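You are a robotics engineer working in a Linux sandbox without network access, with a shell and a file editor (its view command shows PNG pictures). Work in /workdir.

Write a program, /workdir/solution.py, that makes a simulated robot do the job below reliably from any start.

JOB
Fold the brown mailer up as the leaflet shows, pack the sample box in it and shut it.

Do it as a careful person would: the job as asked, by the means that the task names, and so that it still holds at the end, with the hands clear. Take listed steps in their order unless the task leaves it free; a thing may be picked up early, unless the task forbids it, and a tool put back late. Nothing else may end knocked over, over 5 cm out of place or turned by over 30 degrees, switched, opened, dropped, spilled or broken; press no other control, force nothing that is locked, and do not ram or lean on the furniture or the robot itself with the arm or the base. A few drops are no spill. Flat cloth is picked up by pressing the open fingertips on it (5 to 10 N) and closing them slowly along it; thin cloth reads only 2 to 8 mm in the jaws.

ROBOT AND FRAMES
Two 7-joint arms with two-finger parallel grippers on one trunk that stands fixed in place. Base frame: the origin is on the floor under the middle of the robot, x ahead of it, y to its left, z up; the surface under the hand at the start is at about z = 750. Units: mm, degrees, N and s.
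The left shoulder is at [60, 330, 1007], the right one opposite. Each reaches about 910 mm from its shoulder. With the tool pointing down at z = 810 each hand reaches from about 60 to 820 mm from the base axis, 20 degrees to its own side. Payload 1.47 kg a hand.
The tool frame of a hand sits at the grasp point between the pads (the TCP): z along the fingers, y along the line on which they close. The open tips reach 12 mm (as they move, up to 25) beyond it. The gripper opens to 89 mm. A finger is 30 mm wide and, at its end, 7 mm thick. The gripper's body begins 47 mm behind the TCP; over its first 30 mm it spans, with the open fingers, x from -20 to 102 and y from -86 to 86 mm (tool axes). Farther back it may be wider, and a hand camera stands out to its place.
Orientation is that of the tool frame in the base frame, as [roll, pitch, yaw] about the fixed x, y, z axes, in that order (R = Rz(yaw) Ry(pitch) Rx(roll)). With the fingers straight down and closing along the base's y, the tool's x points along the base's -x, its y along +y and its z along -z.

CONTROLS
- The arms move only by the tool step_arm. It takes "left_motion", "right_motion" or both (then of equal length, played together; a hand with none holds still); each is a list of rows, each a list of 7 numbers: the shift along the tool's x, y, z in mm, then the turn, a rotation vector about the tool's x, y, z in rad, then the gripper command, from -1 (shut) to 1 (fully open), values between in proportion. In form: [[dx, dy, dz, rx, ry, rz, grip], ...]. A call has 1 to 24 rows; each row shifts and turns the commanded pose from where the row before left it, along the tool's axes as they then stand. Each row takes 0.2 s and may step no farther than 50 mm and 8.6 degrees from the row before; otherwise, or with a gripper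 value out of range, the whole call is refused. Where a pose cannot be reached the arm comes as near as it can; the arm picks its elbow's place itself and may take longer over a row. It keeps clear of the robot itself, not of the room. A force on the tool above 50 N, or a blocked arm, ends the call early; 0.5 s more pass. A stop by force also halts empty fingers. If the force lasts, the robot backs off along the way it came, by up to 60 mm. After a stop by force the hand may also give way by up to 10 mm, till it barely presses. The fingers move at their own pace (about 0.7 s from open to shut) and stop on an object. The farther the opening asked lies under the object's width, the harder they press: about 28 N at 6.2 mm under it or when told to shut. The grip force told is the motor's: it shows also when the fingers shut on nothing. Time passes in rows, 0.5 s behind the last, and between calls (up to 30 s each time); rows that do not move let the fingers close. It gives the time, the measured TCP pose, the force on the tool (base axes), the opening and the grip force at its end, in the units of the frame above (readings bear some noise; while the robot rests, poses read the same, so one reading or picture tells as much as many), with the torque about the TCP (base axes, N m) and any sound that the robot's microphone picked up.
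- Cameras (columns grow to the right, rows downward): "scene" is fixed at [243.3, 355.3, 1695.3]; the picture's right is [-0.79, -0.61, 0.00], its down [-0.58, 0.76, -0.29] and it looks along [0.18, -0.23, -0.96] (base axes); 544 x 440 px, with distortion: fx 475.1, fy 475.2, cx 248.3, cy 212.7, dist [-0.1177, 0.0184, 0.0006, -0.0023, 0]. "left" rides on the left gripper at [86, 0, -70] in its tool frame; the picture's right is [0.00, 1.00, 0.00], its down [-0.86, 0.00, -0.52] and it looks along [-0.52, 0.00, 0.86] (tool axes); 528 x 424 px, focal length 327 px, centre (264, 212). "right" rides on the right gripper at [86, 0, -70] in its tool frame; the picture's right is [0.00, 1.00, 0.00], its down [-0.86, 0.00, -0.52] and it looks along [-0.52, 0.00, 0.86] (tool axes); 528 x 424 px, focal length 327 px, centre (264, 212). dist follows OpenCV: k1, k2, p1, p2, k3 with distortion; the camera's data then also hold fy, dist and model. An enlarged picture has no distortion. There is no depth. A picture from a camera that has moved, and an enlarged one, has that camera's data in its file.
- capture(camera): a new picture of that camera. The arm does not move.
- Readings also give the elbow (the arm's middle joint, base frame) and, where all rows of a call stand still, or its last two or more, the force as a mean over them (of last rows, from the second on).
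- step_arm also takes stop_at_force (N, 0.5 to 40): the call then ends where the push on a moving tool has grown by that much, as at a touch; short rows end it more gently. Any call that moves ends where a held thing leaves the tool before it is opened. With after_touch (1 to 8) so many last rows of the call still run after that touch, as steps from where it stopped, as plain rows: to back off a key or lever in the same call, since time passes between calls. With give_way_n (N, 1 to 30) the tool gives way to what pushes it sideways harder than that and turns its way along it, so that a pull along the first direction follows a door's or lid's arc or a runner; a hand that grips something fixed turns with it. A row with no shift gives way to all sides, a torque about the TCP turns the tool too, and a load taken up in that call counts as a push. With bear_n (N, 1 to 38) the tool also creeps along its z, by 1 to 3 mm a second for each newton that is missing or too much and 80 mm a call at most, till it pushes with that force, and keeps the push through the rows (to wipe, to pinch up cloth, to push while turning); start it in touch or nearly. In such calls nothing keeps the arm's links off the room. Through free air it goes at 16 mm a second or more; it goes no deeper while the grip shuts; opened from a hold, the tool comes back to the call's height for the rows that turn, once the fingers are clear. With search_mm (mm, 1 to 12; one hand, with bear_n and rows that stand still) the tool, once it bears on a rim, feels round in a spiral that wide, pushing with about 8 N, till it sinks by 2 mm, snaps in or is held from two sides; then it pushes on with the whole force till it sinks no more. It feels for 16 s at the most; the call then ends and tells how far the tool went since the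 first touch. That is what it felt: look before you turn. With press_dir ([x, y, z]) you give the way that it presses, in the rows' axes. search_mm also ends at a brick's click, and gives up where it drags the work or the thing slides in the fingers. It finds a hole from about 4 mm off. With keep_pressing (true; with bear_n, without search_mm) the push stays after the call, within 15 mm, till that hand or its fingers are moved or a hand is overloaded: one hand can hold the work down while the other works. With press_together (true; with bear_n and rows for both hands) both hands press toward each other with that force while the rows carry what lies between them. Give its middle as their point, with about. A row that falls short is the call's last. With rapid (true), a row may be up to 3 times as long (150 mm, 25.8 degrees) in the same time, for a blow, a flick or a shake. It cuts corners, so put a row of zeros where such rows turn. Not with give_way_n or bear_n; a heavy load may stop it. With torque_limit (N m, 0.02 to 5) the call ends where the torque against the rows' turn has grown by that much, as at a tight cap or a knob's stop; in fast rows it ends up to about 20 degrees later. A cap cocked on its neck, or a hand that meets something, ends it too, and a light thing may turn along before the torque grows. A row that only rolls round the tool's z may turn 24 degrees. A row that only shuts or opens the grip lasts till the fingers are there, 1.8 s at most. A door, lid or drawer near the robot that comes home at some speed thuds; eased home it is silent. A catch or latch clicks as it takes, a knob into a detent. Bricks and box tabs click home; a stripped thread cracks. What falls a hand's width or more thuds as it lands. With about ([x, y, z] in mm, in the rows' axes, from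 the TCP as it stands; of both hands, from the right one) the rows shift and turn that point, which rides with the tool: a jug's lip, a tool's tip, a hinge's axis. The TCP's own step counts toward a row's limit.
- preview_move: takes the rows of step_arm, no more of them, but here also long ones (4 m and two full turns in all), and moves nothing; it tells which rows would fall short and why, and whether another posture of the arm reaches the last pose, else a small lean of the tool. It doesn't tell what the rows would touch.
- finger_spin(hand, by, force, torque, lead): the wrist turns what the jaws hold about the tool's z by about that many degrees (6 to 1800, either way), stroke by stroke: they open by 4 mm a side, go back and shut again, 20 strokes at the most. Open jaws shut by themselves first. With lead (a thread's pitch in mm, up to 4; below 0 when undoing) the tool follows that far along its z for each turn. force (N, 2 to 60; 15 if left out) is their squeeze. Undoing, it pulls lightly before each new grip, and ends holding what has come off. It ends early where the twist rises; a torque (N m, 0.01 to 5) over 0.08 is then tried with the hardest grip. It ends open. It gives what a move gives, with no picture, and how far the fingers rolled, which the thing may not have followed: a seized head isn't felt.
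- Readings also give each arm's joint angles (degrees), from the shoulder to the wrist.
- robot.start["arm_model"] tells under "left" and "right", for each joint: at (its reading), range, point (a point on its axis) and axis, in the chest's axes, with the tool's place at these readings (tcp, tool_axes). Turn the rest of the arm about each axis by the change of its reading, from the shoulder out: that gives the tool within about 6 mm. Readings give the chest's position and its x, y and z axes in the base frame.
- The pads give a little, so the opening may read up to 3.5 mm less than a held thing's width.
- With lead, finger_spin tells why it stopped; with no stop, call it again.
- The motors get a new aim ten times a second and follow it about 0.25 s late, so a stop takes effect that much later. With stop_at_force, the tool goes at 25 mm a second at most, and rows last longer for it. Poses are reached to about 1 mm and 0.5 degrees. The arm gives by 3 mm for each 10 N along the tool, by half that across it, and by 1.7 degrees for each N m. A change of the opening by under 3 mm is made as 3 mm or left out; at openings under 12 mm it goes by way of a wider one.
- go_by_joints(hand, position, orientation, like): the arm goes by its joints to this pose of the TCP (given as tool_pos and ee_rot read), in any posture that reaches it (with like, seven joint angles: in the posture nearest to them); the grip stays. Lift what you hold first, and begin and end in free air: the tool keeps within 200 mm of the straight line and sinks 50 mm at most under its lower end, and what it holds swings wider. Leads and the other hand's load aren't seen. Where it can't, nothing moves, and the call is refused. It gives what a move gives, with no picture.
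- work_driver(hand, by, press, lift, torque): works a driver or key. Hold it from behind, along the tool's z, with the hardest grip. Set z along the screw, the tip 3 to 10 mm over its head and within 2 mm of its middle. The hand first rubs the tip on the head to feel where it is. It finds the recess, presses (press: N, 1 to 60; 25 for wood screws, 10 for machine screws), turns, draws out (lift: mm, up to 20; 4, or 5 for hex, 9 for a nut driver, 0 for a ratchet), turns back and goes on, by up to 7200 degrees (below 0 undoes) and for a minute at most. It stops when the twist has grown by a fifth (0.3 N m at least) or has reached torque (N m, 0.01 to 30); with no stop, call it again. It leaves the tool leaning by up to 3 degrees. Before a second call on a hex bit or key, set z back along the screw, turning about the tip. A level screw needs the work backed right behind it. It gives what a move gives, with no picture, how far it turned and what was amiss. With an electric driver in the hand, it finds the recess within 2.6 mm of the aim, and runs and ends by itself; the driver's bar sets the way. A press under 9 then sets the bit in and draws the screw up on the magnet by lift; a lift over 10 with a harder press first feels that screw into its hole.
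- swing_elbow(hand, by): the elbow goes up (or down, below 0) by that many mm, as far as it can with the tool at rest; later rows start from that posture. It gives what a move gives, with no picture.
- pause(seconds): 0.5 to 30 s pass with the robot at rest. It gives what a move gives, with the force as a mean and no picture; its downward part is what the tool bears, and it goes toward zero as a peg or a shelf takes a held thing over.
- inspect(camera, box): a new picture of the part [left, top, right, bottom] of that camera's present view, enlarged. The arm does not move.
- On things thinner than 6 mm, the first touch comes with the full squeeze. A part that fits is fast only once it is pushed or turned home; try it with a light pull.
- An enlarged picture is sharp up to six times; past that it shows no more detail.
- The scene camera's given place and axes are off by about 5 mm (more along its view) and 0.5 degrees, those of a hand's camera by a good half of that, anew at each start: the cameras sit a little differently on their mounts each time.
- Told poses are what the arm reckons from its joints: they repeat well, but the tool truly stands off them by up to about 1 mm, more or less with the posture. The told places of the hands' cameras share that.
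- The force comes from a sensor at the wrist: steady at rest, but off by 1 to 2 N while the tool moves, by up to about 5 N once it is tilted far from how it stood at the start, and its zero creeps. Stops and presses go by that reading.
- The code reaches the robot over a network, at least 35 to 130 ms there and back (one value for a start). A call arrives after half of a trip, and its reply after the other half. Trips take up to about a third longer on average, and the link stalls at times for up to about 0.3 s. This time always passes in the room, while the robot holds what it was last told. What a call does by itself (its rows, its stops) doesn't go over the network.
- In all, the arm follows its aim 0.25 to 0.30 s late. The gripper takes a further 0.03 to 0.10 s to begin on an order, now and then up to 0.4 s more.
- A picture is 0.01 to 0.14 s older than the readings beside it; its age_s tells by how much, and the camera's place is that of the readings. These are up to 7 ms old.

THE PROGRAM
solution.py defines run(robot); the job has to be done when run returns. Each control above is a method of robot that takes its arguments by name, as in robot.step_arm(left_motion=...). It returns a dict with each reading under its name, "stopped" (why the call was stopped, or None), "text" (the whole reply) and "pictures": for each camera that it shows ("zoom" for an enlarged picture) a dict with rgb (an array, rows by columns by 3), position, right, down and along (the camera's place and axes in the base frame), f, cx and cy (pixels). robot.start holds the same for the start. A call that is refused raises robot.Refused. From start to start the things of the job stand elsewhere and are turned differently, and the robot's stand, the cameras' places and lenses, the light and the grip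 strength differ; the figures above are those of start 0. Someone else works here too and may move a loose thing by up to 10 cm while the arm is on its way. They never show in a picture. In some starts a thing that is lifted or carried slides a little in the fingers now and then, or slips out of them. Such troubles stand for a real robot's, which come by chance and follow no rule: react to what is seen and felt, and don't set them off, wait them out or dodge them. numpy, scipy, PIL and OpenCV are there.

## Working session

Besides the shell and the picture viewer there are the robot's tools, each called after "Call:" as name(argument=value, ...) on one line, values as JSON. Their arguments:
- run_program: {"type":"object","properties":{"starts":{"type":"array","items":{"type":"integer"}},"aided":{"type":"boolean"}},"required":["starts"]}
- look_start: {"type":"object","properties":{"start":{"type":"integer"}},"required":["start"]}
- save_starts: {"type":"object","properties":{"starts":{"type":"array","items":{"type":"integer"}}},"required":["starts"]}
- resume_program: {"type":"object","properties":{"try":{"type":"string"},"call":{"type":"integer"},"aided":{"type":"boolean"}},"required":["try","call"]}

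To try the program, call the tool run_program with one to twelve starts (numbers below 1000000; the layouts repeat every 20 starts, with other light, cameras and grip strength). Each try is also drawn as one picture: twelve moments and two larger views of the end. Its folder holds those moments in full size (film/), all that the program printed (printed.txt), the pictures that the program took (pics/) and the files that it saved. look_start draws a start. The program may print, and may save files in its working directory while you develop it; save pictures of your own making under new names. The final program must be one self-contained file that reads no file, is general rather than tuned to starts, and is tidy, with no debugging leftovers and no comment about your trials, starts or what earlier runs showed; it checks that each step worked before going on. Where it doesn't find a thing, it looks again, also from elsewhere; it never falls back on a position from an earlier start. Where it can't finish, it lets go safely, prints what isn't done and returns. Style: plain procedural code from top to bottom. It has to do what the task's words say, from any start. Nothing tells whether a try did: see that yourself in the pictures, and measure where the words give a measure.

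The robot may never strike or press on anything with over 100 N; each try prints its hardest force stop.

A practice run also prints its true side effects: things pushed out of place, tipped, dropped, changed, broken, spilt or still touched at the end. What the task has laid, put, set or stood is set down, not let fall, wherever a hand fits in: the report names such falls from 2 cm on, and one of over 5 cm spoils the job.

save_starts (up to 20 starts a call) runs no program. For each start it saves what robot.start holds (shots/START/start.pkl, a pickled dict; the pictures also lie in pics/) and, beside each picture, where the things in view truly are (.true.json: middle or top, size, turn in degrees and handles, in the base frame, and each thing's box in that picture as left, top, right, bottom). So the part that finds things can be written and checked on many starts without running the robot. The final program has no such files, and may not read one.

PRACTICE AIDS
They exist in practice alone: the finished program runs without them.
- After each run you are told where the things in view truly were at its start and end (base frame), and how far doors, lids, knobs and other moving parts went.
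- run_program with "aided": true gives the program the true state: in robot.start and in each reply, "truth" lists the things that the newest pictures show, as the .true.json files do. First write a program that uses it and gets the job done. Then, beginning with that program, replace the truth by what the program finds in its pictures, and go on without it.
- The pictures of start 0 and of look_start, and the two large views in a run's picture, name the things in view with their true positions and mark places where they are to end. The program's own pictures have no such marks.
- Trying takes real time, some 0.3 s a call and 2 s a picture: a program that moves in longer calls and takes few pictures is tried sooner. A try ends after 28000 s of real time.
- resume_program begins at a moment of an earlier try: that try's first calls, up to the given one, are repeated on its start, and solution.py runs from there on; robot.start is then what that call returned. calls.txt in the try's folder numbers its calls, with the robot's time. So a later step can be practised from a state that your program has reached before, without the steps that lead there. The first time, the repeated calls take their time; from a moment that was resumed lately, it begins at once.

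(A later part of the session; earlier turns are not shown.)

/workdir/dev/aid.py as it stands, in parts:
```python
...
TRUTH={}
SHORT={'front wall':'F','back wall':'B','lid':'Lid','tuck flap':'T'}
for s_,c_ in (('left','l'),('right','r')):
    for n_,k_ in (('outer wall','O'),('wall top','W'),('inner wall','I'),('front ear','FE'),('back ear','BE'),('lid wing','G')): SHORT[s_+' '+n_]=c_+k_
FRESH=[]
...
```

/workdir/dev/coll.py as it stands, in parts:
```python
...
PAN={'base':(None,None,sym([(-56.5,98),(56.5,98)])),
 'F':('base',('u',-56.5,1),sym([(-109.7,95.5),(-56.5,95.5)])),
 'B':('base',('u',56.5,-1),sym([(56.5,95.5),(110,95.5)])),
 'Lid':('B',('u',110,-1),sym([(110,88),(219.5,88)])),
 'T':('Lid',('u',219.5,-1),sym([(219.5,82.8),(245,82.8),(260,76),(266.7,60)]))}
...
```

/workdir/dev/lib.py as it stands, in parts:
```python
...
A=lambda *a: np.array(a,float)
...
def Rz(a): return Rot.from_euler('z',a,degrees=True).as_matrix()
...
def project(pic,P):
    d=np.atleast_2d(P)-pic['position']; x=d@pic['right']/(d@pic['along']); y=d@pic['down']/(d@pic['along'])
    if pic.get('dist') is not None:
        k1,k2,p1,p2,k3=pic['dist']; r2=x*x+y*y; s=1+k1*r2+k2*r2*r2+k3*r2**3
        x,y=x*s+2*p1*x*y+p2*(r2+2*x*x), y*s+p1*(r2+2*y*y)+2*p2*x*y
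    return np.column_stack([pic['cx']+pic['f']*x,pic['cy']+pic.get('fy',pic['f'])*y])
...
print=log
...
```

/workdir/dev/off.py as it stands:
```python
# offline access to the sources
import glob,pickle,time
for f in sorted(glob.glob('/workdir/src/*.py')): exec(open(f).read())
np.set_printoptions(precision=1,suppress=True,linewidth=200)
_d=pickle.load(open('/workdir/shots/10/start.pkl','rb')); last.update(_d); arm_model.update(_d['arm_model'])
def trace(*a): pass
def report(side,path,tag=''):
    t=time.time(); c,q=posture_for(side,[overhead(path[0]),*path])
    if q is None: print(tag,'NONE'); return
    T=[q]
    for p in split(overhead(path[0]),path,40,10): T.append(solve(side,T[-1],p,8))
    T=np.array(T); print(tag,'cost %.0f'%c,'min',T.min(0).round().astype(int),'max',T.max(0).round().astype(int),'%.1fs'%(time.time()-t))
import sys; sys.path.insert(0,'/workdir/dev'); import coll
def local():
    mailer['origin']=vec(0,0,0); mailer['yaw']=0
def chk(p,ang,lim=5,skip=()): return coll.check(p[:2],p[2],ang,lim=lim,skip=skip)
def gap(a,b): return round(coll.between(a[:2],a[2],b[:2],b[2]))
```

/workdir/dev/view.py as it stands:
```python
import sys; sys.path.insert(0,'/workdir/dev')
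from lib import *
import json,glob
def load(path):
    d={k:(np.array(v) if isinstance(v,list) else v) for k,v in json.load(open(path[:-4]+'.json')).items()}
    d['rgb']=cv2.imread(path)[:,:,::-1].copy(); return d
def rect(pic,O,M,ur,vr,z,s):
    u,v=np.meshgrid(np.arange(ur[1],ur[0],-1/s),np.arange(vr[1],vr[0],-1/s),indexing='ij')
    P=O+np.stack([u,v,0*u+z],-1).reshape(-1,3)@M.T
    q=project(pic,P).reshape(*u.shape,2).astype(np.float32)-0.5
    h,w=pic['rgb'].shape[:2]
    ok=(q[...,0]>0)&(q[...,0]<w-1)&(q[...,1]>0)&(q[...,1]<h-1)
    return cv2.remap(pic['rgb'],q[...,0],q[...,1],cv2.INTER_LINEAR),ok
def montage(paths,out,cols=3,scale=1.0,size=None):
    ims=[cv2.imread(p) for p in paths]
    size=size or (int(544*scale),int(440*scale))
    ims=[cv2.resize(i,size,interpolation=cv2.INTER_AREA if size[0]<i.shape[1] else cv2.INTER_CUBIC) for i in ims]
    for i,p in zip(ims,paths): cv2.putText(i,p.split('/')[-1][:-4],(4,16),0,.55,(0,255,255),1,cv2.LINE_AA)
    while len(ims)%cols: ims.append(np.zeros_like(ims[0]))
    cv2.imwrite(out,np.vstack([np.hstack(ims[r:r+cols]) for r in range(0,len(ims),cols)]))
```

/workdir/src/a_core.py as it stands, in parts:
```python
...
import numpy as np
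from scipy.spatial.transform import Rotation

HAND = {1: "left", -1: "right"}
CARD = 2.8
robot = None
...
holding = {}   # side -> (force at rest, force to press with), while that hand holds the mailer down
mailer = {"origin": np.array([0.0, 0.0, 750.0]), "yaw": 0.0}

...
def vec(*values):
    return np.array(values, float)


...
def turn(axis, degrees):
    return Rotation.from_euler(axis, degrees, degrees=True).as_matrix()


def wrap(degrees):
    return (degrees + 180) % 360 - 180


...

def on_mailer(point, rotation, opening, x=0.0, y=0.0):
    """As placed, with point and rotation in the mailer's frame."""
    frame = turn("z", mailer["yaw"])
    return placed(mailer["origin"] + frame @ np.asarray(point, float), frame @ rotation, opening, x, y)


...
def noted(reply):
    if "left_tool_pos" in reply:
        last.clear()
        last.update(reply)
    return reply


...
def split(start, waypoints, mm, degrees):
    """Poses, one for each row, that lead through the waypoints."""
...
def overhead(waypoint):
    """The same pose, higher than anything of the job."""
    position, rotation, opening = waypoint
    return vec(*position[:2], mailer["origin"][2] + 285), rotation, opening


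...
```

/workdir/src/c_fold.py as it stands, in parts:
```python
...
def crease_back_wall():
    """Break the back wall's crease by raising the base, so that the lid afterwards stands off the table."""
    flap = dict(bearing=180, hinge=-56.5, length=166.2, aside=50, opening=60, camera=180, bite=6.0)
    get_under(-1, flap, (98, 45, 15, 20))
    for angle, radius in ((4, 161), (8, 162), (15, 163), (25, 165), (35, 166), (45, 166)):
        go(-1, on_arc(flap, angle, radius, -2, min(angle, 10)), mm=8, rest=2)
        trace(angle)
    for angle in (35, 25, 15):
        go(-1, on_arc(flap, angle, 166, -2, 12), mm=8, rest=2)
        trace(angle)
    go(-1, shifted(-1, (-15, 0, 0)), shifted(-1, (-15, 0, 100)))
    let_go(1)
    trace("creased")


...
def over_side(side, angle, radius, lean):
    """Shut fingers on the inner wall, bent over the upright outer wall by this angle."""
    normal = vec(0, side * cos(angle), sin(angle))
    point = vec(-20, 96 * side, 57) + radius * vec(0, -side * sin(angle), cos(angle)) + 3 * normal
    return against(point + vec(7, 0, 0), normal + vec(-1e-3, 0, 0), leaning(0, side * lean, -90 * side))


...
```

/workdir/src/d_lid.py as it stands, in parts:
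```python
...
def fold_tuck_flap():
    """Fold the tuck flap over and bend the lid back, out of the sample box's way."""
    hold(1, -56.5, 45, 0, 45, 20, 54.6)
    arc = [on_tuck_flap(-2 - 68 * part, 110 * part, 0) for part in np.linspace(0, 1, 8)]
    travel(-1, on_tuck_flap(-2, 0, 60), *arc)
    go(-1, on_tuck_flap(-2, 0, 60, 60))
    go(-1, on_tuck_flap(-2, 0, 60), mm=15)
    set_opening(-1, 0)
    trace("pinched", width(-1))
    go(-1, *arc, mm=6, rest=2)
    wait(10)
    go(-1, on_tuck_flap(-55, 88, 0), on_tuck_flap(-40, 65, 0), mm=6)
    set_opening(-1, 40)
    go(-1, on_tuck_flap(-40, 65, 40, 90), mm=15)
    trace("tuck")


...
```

```bash
cd /workdir
python - <<'E'
import sys; sys.path.insert(0,'dev')
from view import *
montage([f'shots/{i}/pics/000_scene.png' for i in range(20)],'pics/m.png',cols=5,scale=.6)
for i in range(20):
    d=pickle.load(open(f'shots/{i}/start.pkl','rb')); p=d['pictures']['scene']; t=json.load(open(f'shots/{i}/pics/000_scene.true.json'))
    t=t if isinstance(t,list) else t.get('things',t)
    m=[x for x in t if x['name']=='brown mailer']
    print(i,np.round(p['position']),np.round(p['along'],2).tolist(),round(p['f']),p['rgb'].shape[:2],round(d['pictures']['left']['f']),d['pictures']['left'].get('dist'),np.round(d['left_tool_pos']),np.round(d['right_tool_pos']),m and m[0]['centre'][2])
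print({k:(v if k!='rgb' else 0) for k,v in p.items()})
E
```

```text
(no output)
```

View /workdir/pics/m.png

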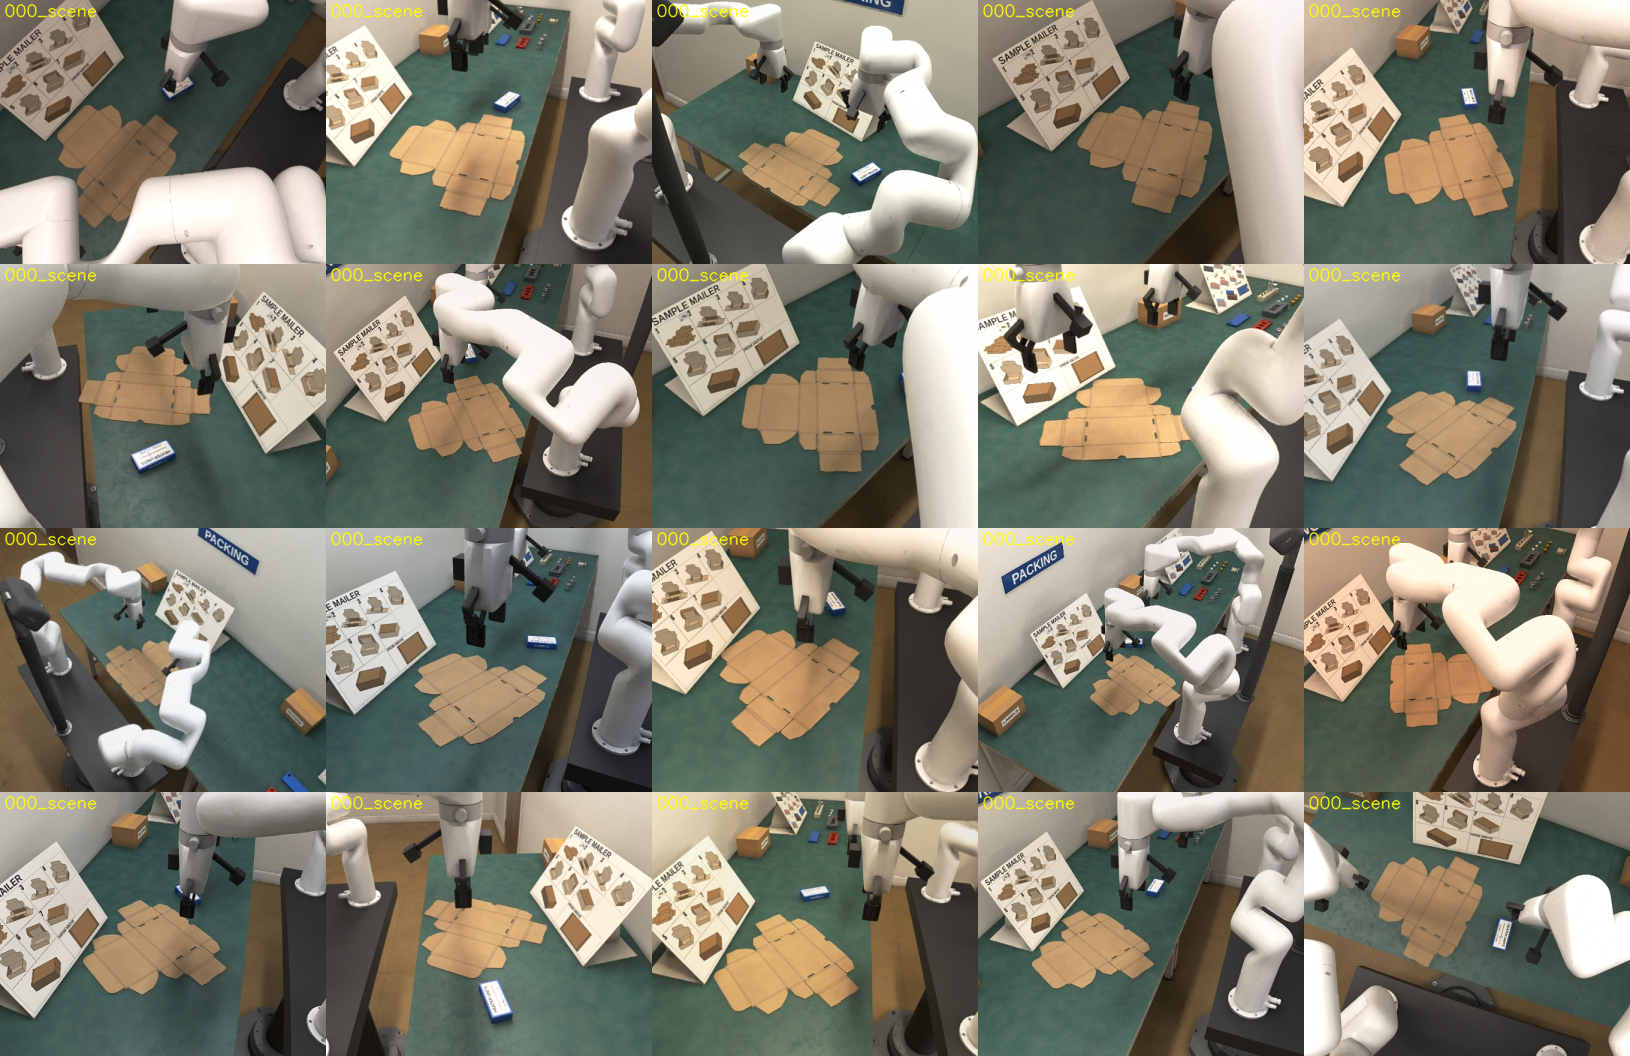

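```bash
cd /workdir; cat log.txt | cut -c1-220; rm log.txt; python - <<'E'
import sys; sys.path.insert(0,'dev')
from view import *
montage([f'shots/{i}/pics/000_{c}.png' for i in (0,3,7,8,11,14,16,18) for c in ('left','right')],'pics/m.png',cols=4,scale=.62)
E
```

```text
0 [ 243.  355. 1695.] [0.18, -0.23, -0.96] 475 (440, 544) 327 None [ 406.  496. 1042.] [ 389.   45. 1074.] 751.0
1 [ 174.  816. 1332.] [0.27, -0.76, -0.59] 502 (440, 544) 327 None [ 376.  270. 1093.] [461. -47. 990.] 751.0
2 [-340. -549. 1717.] [0.62, 0.45, -0.64] 574 (440, 544) 327 None [ 439.  147. 1055.] [ 399. -235. 1092.] 751.0
3 [ 119.  571. 1458.] [0.49, -0.51, -0.71] 546 (440, 544) 327 None [ 373.  119. 1085.] [ 492. -296. 1034.] 751.0
4 [ 365.  720. 1450.] [0.18, -0.72, -0.67] 474 (440, 544) 327 None [ 388.  252. 1091.] [ 436. -155.  989.] 751.0
5 [ 267. -532. 1435.] [0.15, 0.69, -0.71] 479 (440, 544) 327 None [ 412.  212. 1038.] [ 449. -110. 1033.] 751.0
6 [ 128. 1041. 1663.] [0.23, -0.69, -0.68] 574 (440, 544) 327 None [ 424.  324. 1029.] [ 463.   -6. 1017.] 751.0
7 [ 116.  530. 1501.] [0.49, -0.46, -0.74] 573 (440, 544) 327 None [ 381.   90. 1081.] [ 415. -206. 1036.] 751.0
8 [ -52.  703. 1344.] [0.54, -0.64, -0.55] 574 (440, 544) 327 None [ 435.  351. 1046.] [460. -60. 998.] 751.0
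9 [ 274.  717. 1334.] [0.28, -0.79, -0.55] 493 (440, 544) 327 None [ 357.  162. 1088.] [ 424. -184. 1011.] 751.0
10 [-216. -810. 2212.] [0.37, 0.49, -0.79] 574 (440, 544) 327 None [433. 165. 998.] [ 394. -242. 1056.] 751.0
11 [ 181.  967. 1343.] [0.33, -0.77, -0.55] 507 (440, 544) 327 None [ 356.  524. 1093.] [ 462.   34. 1028.] 751.0
12 [ 313.  701. 1406.] [0.15, -0.7, -0.7] 516 (440, 544) 327 None [ 396.  239. 1040.] [ 454.  -88. 1012.] 751.0
13 [-130. 1236. 1928.] [0.37, -0.66, -0.65] 574 (440, 544) 327 None [ 428.  306. 1024.] [ 456.  -77. 1049.] 751.0
14 [ -90.  866. 1689.] [0.36, -0.65, -0.67] 574 (440, 544) 327 None [ 406.  222. 1044.] [ 441. -139. 1057.] 751.0
15 [ 386.  840. 1440.] [0.22, -0.73, -0.65] 515 (440, 544) 327 None [ 465.  263. 1007.] [ 454.  -90. 1014.] 751.0
16 [ 435. -682. 1361.] [0.05, 0.81, -0.58] 505 (440, 544) 327 None [ 417.  200. 1090.] [ 435. -158. 1055.] 751.0
17 [ 462.  720. 1385.] [0.14, -0.76, -0.63] 461 (440, 544) 327 None [ 401.  231. 1052.] [ 444. -131. 1016.] 751.0
18 [ 163. 1097. 1595.] [0.29, -0.74, -0.61] 574 (440, 544) 327 None [ 427.  380. 1082.] [ 388.  -55. 1065.] 751.0
19 [ 317.  148. 1743.] [0.11, 0.04, -0.99] 448 (440, 544) 327 None [ 420.  485. 1026.] [ 462.  -19. 1086.] 751.0
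{'position': array([ 316.9,  147.7, 1743.4]), 'right': array([ 0.3, -0.9,  0. ]), 'down': array([-0.9, -0.3, -0.1]), 'along': array([ 0.1,  0. , -1. ]), 'f': 447.5, 'cx': 248.3, 'cy': 212.7, 'fy': 447.6, 'dist': array([-
```

View /workdir/pics/m.png

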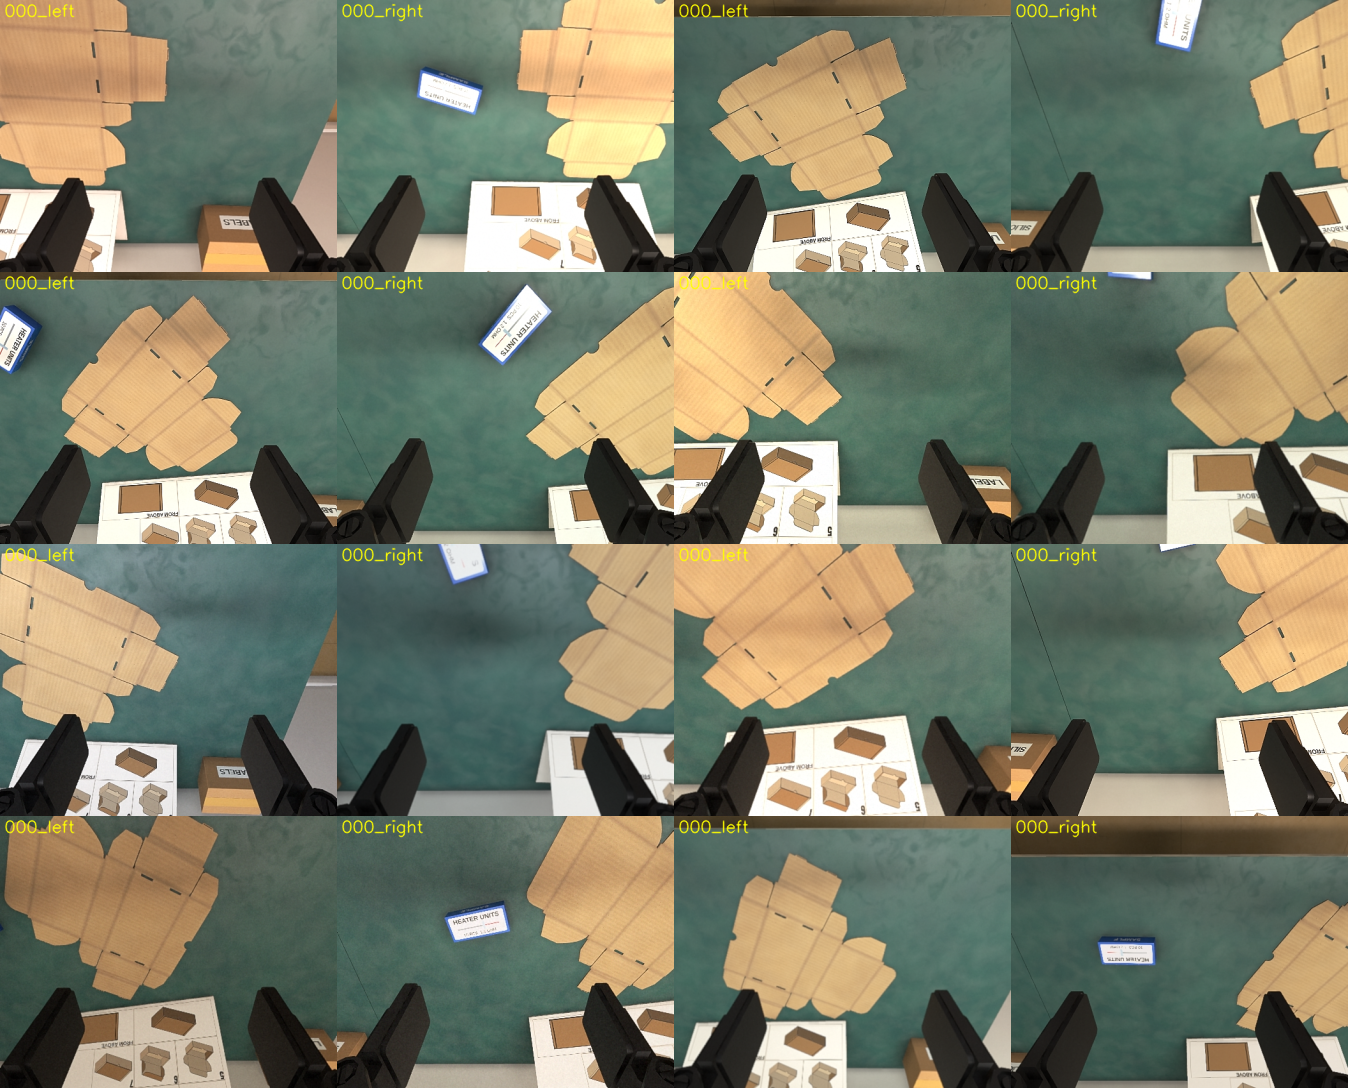

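```bash
cd /workdir; cat > /tmp/t.py <<'E'
import sys; sys.path.insert(0,'dev')
from view import *
import builtins; print=builtins.print
import coll
for i in range(20):
  T={}
  for c in ('scene','left','right'):
    t=json.load(open(f'shots/{i}/pics/000_{c}.true.json')); t=t if isinstance(t,list) else t['things']
    T.update({x['name']:x for x in t})
  m=T['brown mailer']; O=A(*m['centre'][:2],752.8); M=Rz(m['yaw']+90)
  out=''
  for c in ('left','right'):
    p=load(f'shots/{i}/pics/000_{c}.png'); im=cv2.GaussianBlur(p['rgb'].astype(np.float32),(0,0),1)
    mask=np.zeros(im.shape[:2],np.uint8)
    for k,(a,b,poly) in coll.PAN.items():
        cv2.fillPoly(mask,[project(p,O+np.array([(u,v,0) for u,v in poly])@M.T).round().astype(np.int32)],1)
    s=im.sum(2)+1; w=(im[...,0]-im[...,2])/s; g=(im[...,1]-im[...,0])/s
    inn=(cv2.erode(mask,np.ones((15,15)))>0)&(s>200); tab=(g>0.02)&(s>120)&(cv2.dilate(mask,np.ones((15,15)))==0)&(im[...,2]<im[...,1]+25)
    wh=(im.min(2)>0.75*np.percentile(im.min(2),99.5))&(mask==0)
    f=lambda a,m,q:' '.join('%4.0f'%(1000*x) for x in np.percentile(a[m],q)) if m.sum()>50 else '-'
    out+=f" card w {f(w,inn,[3,50])} g {f(g,inn,[97])} tab w {f(w,tab,[50,98])} g {f(g,tab,[2,50])} wh {f(w,wh,[50])} s {np.percentile(s[tab],1):.0f} blk {np.median(s[390:,:60]):.0f}|"
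  print(i,out)
E
python /tmp/t.py
```

```text
0  card w  190  202 g  -92 tab w  -31   -1 g   27   65 wh   16 s 209 blk 96| card w  123  169 g   -5 tab w  -43   -7 g   43   88 wh    0 s 236 blk 78|
1  card w  185  198 g  -77 tab w  -46  -13 g   54   94 wh   18 s 206 blk 60| card w  168  179 g  -65 tab w  -58  -23 g   51   95 wh    0 s 215 blk 78|
2  card w  185  194 g  -77 tab w  -47  -13 g   45   90 wh    5 s 243 blk 83| card w  168  179 g  -59 tab w  -64  -30 g   67  108 wh   17 s 186 blk 55|
3  card w  172  182 g  -68 tab w  -55  -16 g   48   93 wh   14 s 224 blk 69| card w  180  188 g  -71 tab w  -50  -15 g   52   95 wh   18 s 196 blk 65|
4  card w  175  185 g  -71 tab w  -44   -5 g   36   83 wh   11 s 238 blk 78| card w  151  170 g  -41 tab w  -28    7 g   31   73 wh    1 s 220 blk 93|
5  card w  189  199 g  -84 tab w  -46   -9 g   44   90 wh    2 s 230 blk 96| card w  170  181 g  -76 tab w  -65  -30 g   52   96 wh    0 s 205 blk 65|
6  card w  171  181 g  -77 tab w  -64  -30 g   55   99 wh   18 s 212 blk 65| card w  162  177 g  -74 tab w  -69  -39 g   68  103 wh   32 s 146 blk 58|
7  card w  177  185 g  -78 tab w  -50  -14 g   41   82 wh   18 s 178 blk 69| card w  163  172 g  -57 tab w  -57  -21 g   52   99 wh   19 s 197 blk 94|
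8  card w  171  198 g  -52 tab w  -39   -2 g   49   95 wh    5 s 214 blk 104| card w  174  184 g  -65 tab w  -57  -22 g   59  100 wh   31 s 184 blk 82|
9  card w  166  176 g  -70 tab w  -65  -28 g   52   97 wh   34 s 196 blk 77| card w  147  158 g  -56 tab w  -73  -41 g   60  100 wh    0 s 221 blk 78|
10  card w  170  180 g  -76 tab w  -65  -20 g   42   96 wh   34 s 184 blk 55| card w  161  171 g  -66 tab w  -72  -37 g   56  101 wh   11 s 197 blk 69|
11  card w  132  142 g  -55 tab w  -96  -56 g   53  104 wh    3 s 189 blk 67| card w  139  146 g  -56 tab w  -94  -58 g   59  104 wh    6 s 183 blk 50|
12  card w  176  189 g  -63 tab w  -34   10 g   36   85 wh   17 s 216 blk 61| card w  188  198 g  -71 tab w  -40   -8 g   54   94 wh   24 s 193 blk 69|
13  card w  136  145 g  -52 tab w -106  -75 g   87  123 wh   -2 s 173 blk 71| card w  170  178 g  -74 tab w  -69  -37 g   58   96 wh   29 s 141 blk 53|
14  card w  192  201 g  -85 tab w  -37   -3 g   37   82 wh   10 s 230 blk 77| card w  189  197 g  -80 tab w  -39   -5 g   41   85 wh   12 s 201 blk 58|
15  card w  141  151 g  -55 tab w  -87  -54 g   65  106 wh    4 s 216 blk 72| card w  137  147 g  -50 tab w  -95  -63 g   71  110 wh   -9 s 176 blk 52|
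16  card w  202  212 g  -95 tab w  -35    2 g   36   84 wh   62 s 159 blk 37| card w  177  188 g  -74 tab w  -53  -18 g   48   90 wh   32 s 189 blk 81|
17  card w  185  195 g  -71 tab w  -44    2 g   40   98 wh   19 s 224 blk 90| card w  184  194 g  -69 tab w  -36   -4 g   48   86 wh   11 s 218 blk 86|
18  card w  161  170 g  -64 tab w  -63  -34 g   58   92 wh   27 s 209 blk 60| card w  169  181 g  -70 tab w  -60  -25 g   54   97 wh   36 s 170 blk 48|
19  card w  160  176 g  -59 tab w  -53  -22 g   50   89 wh   10 s 202 blk 82| card w  160  178 g  -64 tab w  -65  -24 g   44   93 wh   11 s 193 blk 55|
```

```bash
cd /workdir; cat > src/b_see.py <<'E'


# ---------------------------------------------------------------- the mailer's shape

def list_panels():
    """name -> (parent, a point of its crease, the axis that it folds up about, the corners of its two faces)."""
    mirrored = lambda outline, side=-1: [(u, side * v) for u, v in outline]
    whole = lambda half: half + mirrored(half)
    ear = [(3.3, 94.5), (3.3, 143.7), (7.3, 147.7), (35.5, 147.7), (49.5, 123), (51, 94.5)]
    panels = {"base": (None, (0, 0), (0, 0), whole([(-56.5, 98), (56.5, 98)])),
              "front wall": ("base", (-56.5, 0), (0, 1), whole([(-109.7, 95.5), (-56.5, 95.5)])),
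              "back wall": ("base", (56.5, 0), (0, -1), whole([(56.5, 95.5), (110, 95.5)])),
              "lid": ("back wall", (110, 0), (0, -1), whole([(110, 88), (219.5, 88)])),
              "tuck flap": ("lid", (219.5, 0), (0, -1), whole([(219.5, 82.8), (245, 82.8), (260, 76), (266.7, 60)]))}
    for side, hand in HAND.items():
        for name, parent, crease, outline in (
                ("front ear", "front wall", 94.5, [(-56.5 - u, v) for u, v in ear]),
                ("back ear", "back wall", 94.5, [(56.5 + u, v) for u, v in ear]),
                ("outer wall", "base", 98, [(u, v) for u in (-58.2, 58.2) for v in (98, 151.5)]),
                ("wall top", hand + " outer wall", 151.5, [(u, v) for u in (-54.2, 54.2) for v in (151.5, 158)]),
                ("inner wall", hand + " wall top", 158, [(-54, 158), (54, 158), (-51, 209.7), (51, 209.7), (-41, 212.7), (41, 212.7)]),
                ("wing", "lid", 87, [(112.5, 87), (114, 93), (124, 109), (137, 120), (159, 131.3), (198, 131.3), (213, 87)])):
            panels[f"{hand} {name}"] = parent, (0, side * crease), (side, 0), mirrored(outline, side)
    return {name: (parent, vec(*crease, CARD / 2), vec(*axis, 0), np.array([(u, v, z) for u, v in outline for z in (0, CARD)]))
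            for name, (parent, crease, axis, outline) in panels.items()}


PANELS = list_panels()
PANEL_ENDS = np.cumsum([len(panel[3]) for panel in PANELS.values()])


def corners(state):
    """Where the corners of all panels are in the base frame."""
    frames, points = {None: (vec(state["x"], state["y"], state["z"]), turn("z", state["yaw"]))}, []
    for name, (parent, crease, axis, outline) in PANELS.items():
        shift, rotation = frames[parent]
        fold = cv2.Rodrigues(axis * np.radians(state[name]))[0]
        frames[name] = shift + rotation @ (crease - fold @ crease), rotation @ fold
        points.append(frames[name][0] + outline @ frames[name][1].T)
    return np.vstack(points)


# ---------------------------------------------------------------- seeing

def picture(side):
    """A hand camera's picture, its pixels sorted by colour."""
    view = dict(noted(robot.capture(camera=HAND[side]))["pictures"][HAND[side]], side=side)
    return sorted_by_colour(view)


def sorted_by_colour(view):
    red, green, blue = cv2.split(cv2.GaussianBlur(view["rgb"].astype(np.float32), (0, 0), 0.8))
    total = red + green + blue + 1
    view["warmth"] = red - blue
    view["card"] = (red - blue > 0.095 * total) & (red - blue > 16)
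    view["blue"] = (blue - green > 0.07 * total) & (blue - green > 18)
    view["table"] = (green - red > 0.025 * total) & (green - red > 6) & ~view["blue"]
    view["dark"] = (total < 150) & ~view["card"] & ~view["table"] & ~view["blue"]
    view["white"] = ~(view["card"] | view["blue"] | view["table"]) & (total > 400)
    return view


def project(view, points, state):
    """The columns and rows at which a view shows points, allowing for how its camera sits on the mount."""
    error = vec(*[state.get((view["side"], axis), 0) for axis in range(6)])
    axes = np.column_stack([view["right"], view["down"], view["along"]])
    local = ((points - view["position"]) @ axes - error[:3]) @ cv2.Rodrigues(np.radians(error[3:]))[0]
    return local[..., :2] / np.maximum(local[..., 2:], 1) * view["f"] + vec(view["cx"], view["cy"]) - 0.5


def sampled(image, pixels):
    pixels = pixels.astype(np.float32)
    return cv2.remap(image.astype(np.float32), pixels[..., 0], pixels[..., 1], cv2.INTER_LINEAR)


def silhouette(view, pixels):
    """The picture's area that the panels cover, and the numbers of the corners round each panel."""
    mask, rims = np.zeros(view["card"].shape, np.uint8), []
    for numbers in np.split(np.arange(len(pixels)), PANEL_ENDS[:-1]):
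        rims.append(numbers[cv2.convexHull(pixels[numbers].astype(np.float32), returnPoints=False)[:, 0]])
        cv2.fillConvexPoly(mask, np.round(pixels[rims[-1]] * 16).astype(np.int32), 1, shift=4)
    return mask, rims


def overlap(views, state):
    """How many more card pixels than others lie where the mailer would be in this state."""
    points, count = corners(state), 0
    for view in views:
        mask = silhouette(view, project(view, points, state))[0] > 0
        count += 2 * np.count_nonzero(mask & view["card"]) - np.count_nonzero(mask & ~view["dark"])
    return count


def search(views, creases):
    """Roughly match the mailer's place and these creases to the pictures; in doubt keep what is expected."""
    expected = dict(mailer)
    doubt = lambda state: sum(abs(state[name] - expected[name]) for name in creases)
    merit = lambda state: overlap(views, state) - 2 * doubt(state)
    for step in (16, 8, 4):
        for _ in range(12):
            nearby = [{**mailer, key: mailer[key] + sign * size} for key, size in (("x", step), ("y", step), ("yaw", step / 3)) for sign in (-1, 1)]
            best = max([mailer, *nearby], key=merit)
            if best is mailer:
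                break
            mailer.update(best)
        for name in creases:
            angles = range(-48, 130, 8) if step > 4 else mailer[name] + vec(-6, -3, 3, 6)
            mailer.update(max([mailer, *[{**mailer, name: angle} for angle in angles]], key=merit))


def edge_marks(view, reach):
    """Spots on the mailer's expected outline (two corners, the part between them, the normal) and the edges next to them."""
    pixels = project(view, corners(mailer), mailer)
    mask, rims = silhouette(view, pixels)
    spots = [(first, second, part) for rim in rims for first, second in zip(rim, np.roll(rim, -1))
             for length in [np.linalg.norm(pixels[second] - pixels[first])] for part in np.arange(3, min(length, 600) - 2.5, 4) / length]
    first, second, part = [np.array(column) for column in zip(*spots)]
    along = pixels[second] - pixels[first]
    spot = pixels[first] + part[:, None] * along
    normal = along[:, ::-1] * vec(1, -1) / np.linalg.norm(along, axis=1)[:, None]
    offsets = np.arange(-reach, reach + 0.1, 0.25)
    line = spot[:, None] + offsets[:, None] * normal[:, None]
    beside = lambda image, shift: sampled(image, line + shift * normal[:, None])
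    drop = beside(view["warmth"], -1) - beside(view["warmth"], 1)
    drop *= (beside(view["card"], -2.5) > 0.5) & (beside(view["table"] | view["white"], 2.5) > 0.5)
    best = np.argmax(drop * (1 - 0.4 * np.abs(offsets) / reach), axis=1)
    outer = sampled(mask, spot[:, None] + vec(2, 4)[:, None] * normal[:, None]).max(axis=1) < 0.5
    keep = outer & (drop.max(axis=1) > 12) & (np.abs(offsets[best]) < reach)
    return first[keep], second[keep], part[keep, None], normal[keep], line[np.arange(len(best)), best][keep]


def adjust(views, spreads):
    """Fit the values named in spreads to the edges in the pictures. Tells how many edge spots then agree."""
    expected, spread = vec(*[mailer.get(key, 0) for key in spreads]), vec(*spreads.values())

    def errors(values):
        state = {**mailer, **dict(zip(spreads, values))}
        points, result = corners(state), [(values - expected) / spread]
        for view, (first, second, part, normal, edge) in zip(views, marks):
            pixels = project(view, points, state)
            result.append((((1 - part) * pixels[first] + part * pixels[second] - edge) * normal).sum(axis=1))
        return np.concatenate(result)

    values = expected
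    for reach in (12, 8, 5, 3, 3):
        marks = [edge_marks(view, reach) for view in views]
        values = least_squares(errors, values, loss="cauchy", f_scale=reach / 4, max_nfev=8).x
        mailer.update(zip(spreads, values))
    return np.count_nonzero(np.abs(errors(values)[len(values):]) < 1)


MAP = np.stack(np.meshgrid(np.arange(0, 1000, 4.0), np.arange(-800, 800, 4.0), indexing="ij"), axis=-1)


def mapped(views, colour, height=0):
    """Which cells of the map show a colour, on a level above the table."""
    points = np.dstack([MAP, np.full(MAP.shape[:2], mailer["z"] + height)])
    return np.any([sampled(view[colour], project(view, points, mailer)) > 0.5 for view in views], axis=0)


def find_blank(views):
    """Find the flat blank anywhere on the table."""
    evidence = np.where(mapped(views, "table"), -1, mapped(views, "card")).astype(np.float32)
    best = -np.inf, None
    for yaw in range(-180, 180, 4):
        cells = corners({**mailer, "x": 320, "y": 320, "yaw": yaw})[:, 1::-1] / 4
        inside = np.zeros((161, 161), np.float32)
        for outline in np.split(np.round(cells).astype(np.int32), PANEL_ENDS[:-1]):
            cv2.fillConvexPoly(inside, cv2.convexHull(outline), 1)
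        pattern = 2 * inside - cv2.dilate(inside, np.ones((17, 17)))
        match = cv2.filter2D(evidence, -1, pattern / np.abs(pattern).sum(), borderType=cv2.BORDER_CONSTANT)
        if match.max() > best[0]:
            best = match.max(), dict(zip("xy", MAP.reshape(-1, 2)[match.argmax()]), yaw=yaw)
    trace("blank", *best)
    if best[0] < 0.65:
        return False
    mailer.update(best[1])
    return adjust(views, {"x": 10, "y": 10, "yaw": 5}) > 100


def find_sample(views, near=None, floor=0):
    """The middle and the bearing of the blue and white sample box, or None."""
    found = []
    for view in views:
        blue = mapped([view], "blue", floor + 16)
        count, labels = cv2.connectedComponents((blue | mapped([view], "white", floor + 16)).astype(np.uint8))
        for label in range(1, count):
            cells = MAP[labels == label].astype(np.float32)
            if len(cells) < 250 or not 0.05 < blue[labels == label].mean() < 0.85:
                continue
            middle, (length, depth), bearing = cv2.minAreaRect(cells)
            if length < depth:
                length, depth, bearing = depth, length, bearing + 90
            if 100 < length < 140 and 42 < depth < 80 and (near is None or np.linalg.norm(middle - near) < 150):
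                found.append((length + 2 * depth, vec(*middle), bearing))
    trace("samples", found)
    return min(found, key=lambda option: option[0])[1:] if found else None
E
python - <<'E'
s=open('/workdir/src/a_core.py').read()
s=s.replace("from scipy.spatial.transform","from scipy.optimize import least_squares\nfrom scipy.spatial.transform")
s=s.replace('''mailer = {"origin": np.array([0.0, 0.0, 750.0]), "yaw": 0.0}''','''mailer = {}    # the middle of its base (x, y, z), its yaw, the angle of each crease, and each hand camera's six errors''')
s=s.replace('''def on_mailer(point''','''def origin():
    return vec(mailer["x"], mailer["y"], mailer["z"])


def on_mailer(point''')
s=s.replace('mailer["origin"][2]','mailer["z"]').replace('mailer["origin"]','origin()')
s=s.replace('return vec(*position[:2], mailer["z"] + 285), rotation, opening','return vec(*position[:2], max(position[2], mailer["z"] + 285)), rotation, opening')
open('/workdir/src/a_core.py','w').write(s)
for f in ('c_fold','d_lid'):
    s=open(f'/workdir/src/{f}.py').read().replace('mailer["origin"][2]','mailer["z"]'); open(f'/workdir/src/{f}.py','w').write(s)
s=open('/workdir/dev/off.py').read()
s=s.replace("    mailer['origin']=vec(0,0,0); mailer['yaw']=0","    mailer.update(x=0,y=0,z=0,yaw=0)")
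s+='''mailer.update(dict.fromkeys(PANELS,0.0),x=420,y=0,z=750,yaw=0)
def truth_of(i):
    import json
    T={}
    for c in ('scene','left','right'):
        t=json.load(open(f'/workdir/shots/{i}/pics/000_{c}.true.json')); t=t if isinstance(t,list) else t['things']
        T.update({x['name']:x for x in t})
    return T
def overlay(view,scale=1):
    im=cv2.resize(view['rgb'][:,:,::-1],None,fx=scale,fy=scale,interpolation=cv2.INTER_CUBIC); px=project(view,corners(mailer),mailer)
    for rim in silhouette(view,px)[1]: cv2.polylines(im,[np.round(((px[rim]+.5)*scale-.5)*16).astype(np.int32)],True,(255,0,255),1,cv2.LINE_AA,4)
    return im
'''
open('/workdir/dev/off.py','w').write(s)
E
cat > /tmp/t.py <<'E'
exec(open('/workdir/dev/off.py').read())
msg=[]
def trace(*a): msg.append(a)
for i in range(20):
    d=pickle.load(open(f'/workdir/shots/{i}/start.pkl','rb')); T=truth_of(i); m=T['brown mailer']; s=T['sample box']
    views=[sorted_by_colour(dict(d['pictures'][HAND[k]],side=k)) for k in (1,-1)]
    t=time.time(); msg.clear(); ok=find_blank(views); t=time.time()-t
    n=adjust(views,{'x':10,'y':10,'yaw':5})
    f=find_sample(views)
    print(i,ok,'%.2f'%msg[0][1],n,'%.1fs'%t,vec(mailer['x']-m['centre'][0],mailer['y']-m['centre'][1],wrap(mailer['yaw']-m['yaw']-90)),f and (f[0]-s['centre'][:2],round((f[1]-s['yaw']+90)%180-90),[round(x[0]) for x in msg[1][1]]))
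E
python /tmp/t.py
```

```text
0 True 0.86 139 0.5s [-1.   0.7 -1. ] (array([-4.4, -4.2]), 1, [239])
1 True 0.85 269 0.5s [ 1.6 -0.7  0. ] (array([20., -2.]), 17, [212])
2 True 0.70 148 0.5s [-0.6  1.7  0.3] (array([1.6, 1.7]), 0, [236])
3 True 0.90 300 0.5s [ 0.1 -0.6 -0.4] None
4 True 0.92 193 0.5s [ 3.4 -1.8  0.2] (array([ 1.9, -0.2]), 0, [249])
5 True 0.70 190 0.5s [0.9 0.9 0.3] None
6 True 0.66 146 0.5s [ 1.2 -3.1 -0.7] (array([3.2, 3.2]), 1, [237])
7 True 0.93 232 0.5s [-1.5  2.2 -0.8] (array([-0.4,  1.6]), 1, [249, 221])
8 True 0.73 208 0.5s [-1.8 -0.7  0.9] None
9 True 0.94 221 0.5s [ 1.6 -0.7  0.2] (array([ 0.3, -4. ]), 0, [248])
10 True 0.72 218 0.6s [ 1.5  5.4 -0.3] (array([ 1.1, -1.2]), 1, [231])
11 True 0.87 155 0.5s [ 1.8 -3.1 -0. ] None
12 True 0.84 203 0.5s [-1.9 -0.2 -0.4] (array([-3.6, -5.8]), 1, [233])
13 True 0.65 133 0.6s [-1.6  2.6  0.3] (array([2.2, 1.6]), 2, [236])
14 True 0.72 194 0.6s [-0.3  2.4  0.5] None
15 True 0.90 295 0.5s [-0.5  0.5  0.3] (array([ 6. , -5.5]), 1, [245])
16 True 0.87 185 0.5s [-3.5 -1.5 -0.3] (array([-4. , -2.4]), 1, [238])
17 True 0.91 181 0.5s [ 4.1 -5.  -0.4] (array([6.9, 4. ]), 0, [251])
18 True 0.95 249 0.5s [ 0.6  3.1 -0.5] (array([ 1., -3.]), 1, [244])
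19 True 0.80 119 0.5s [ 4.  -1.6 -0.2] (array([ 3.5, -3.3]), 1, [223])
```

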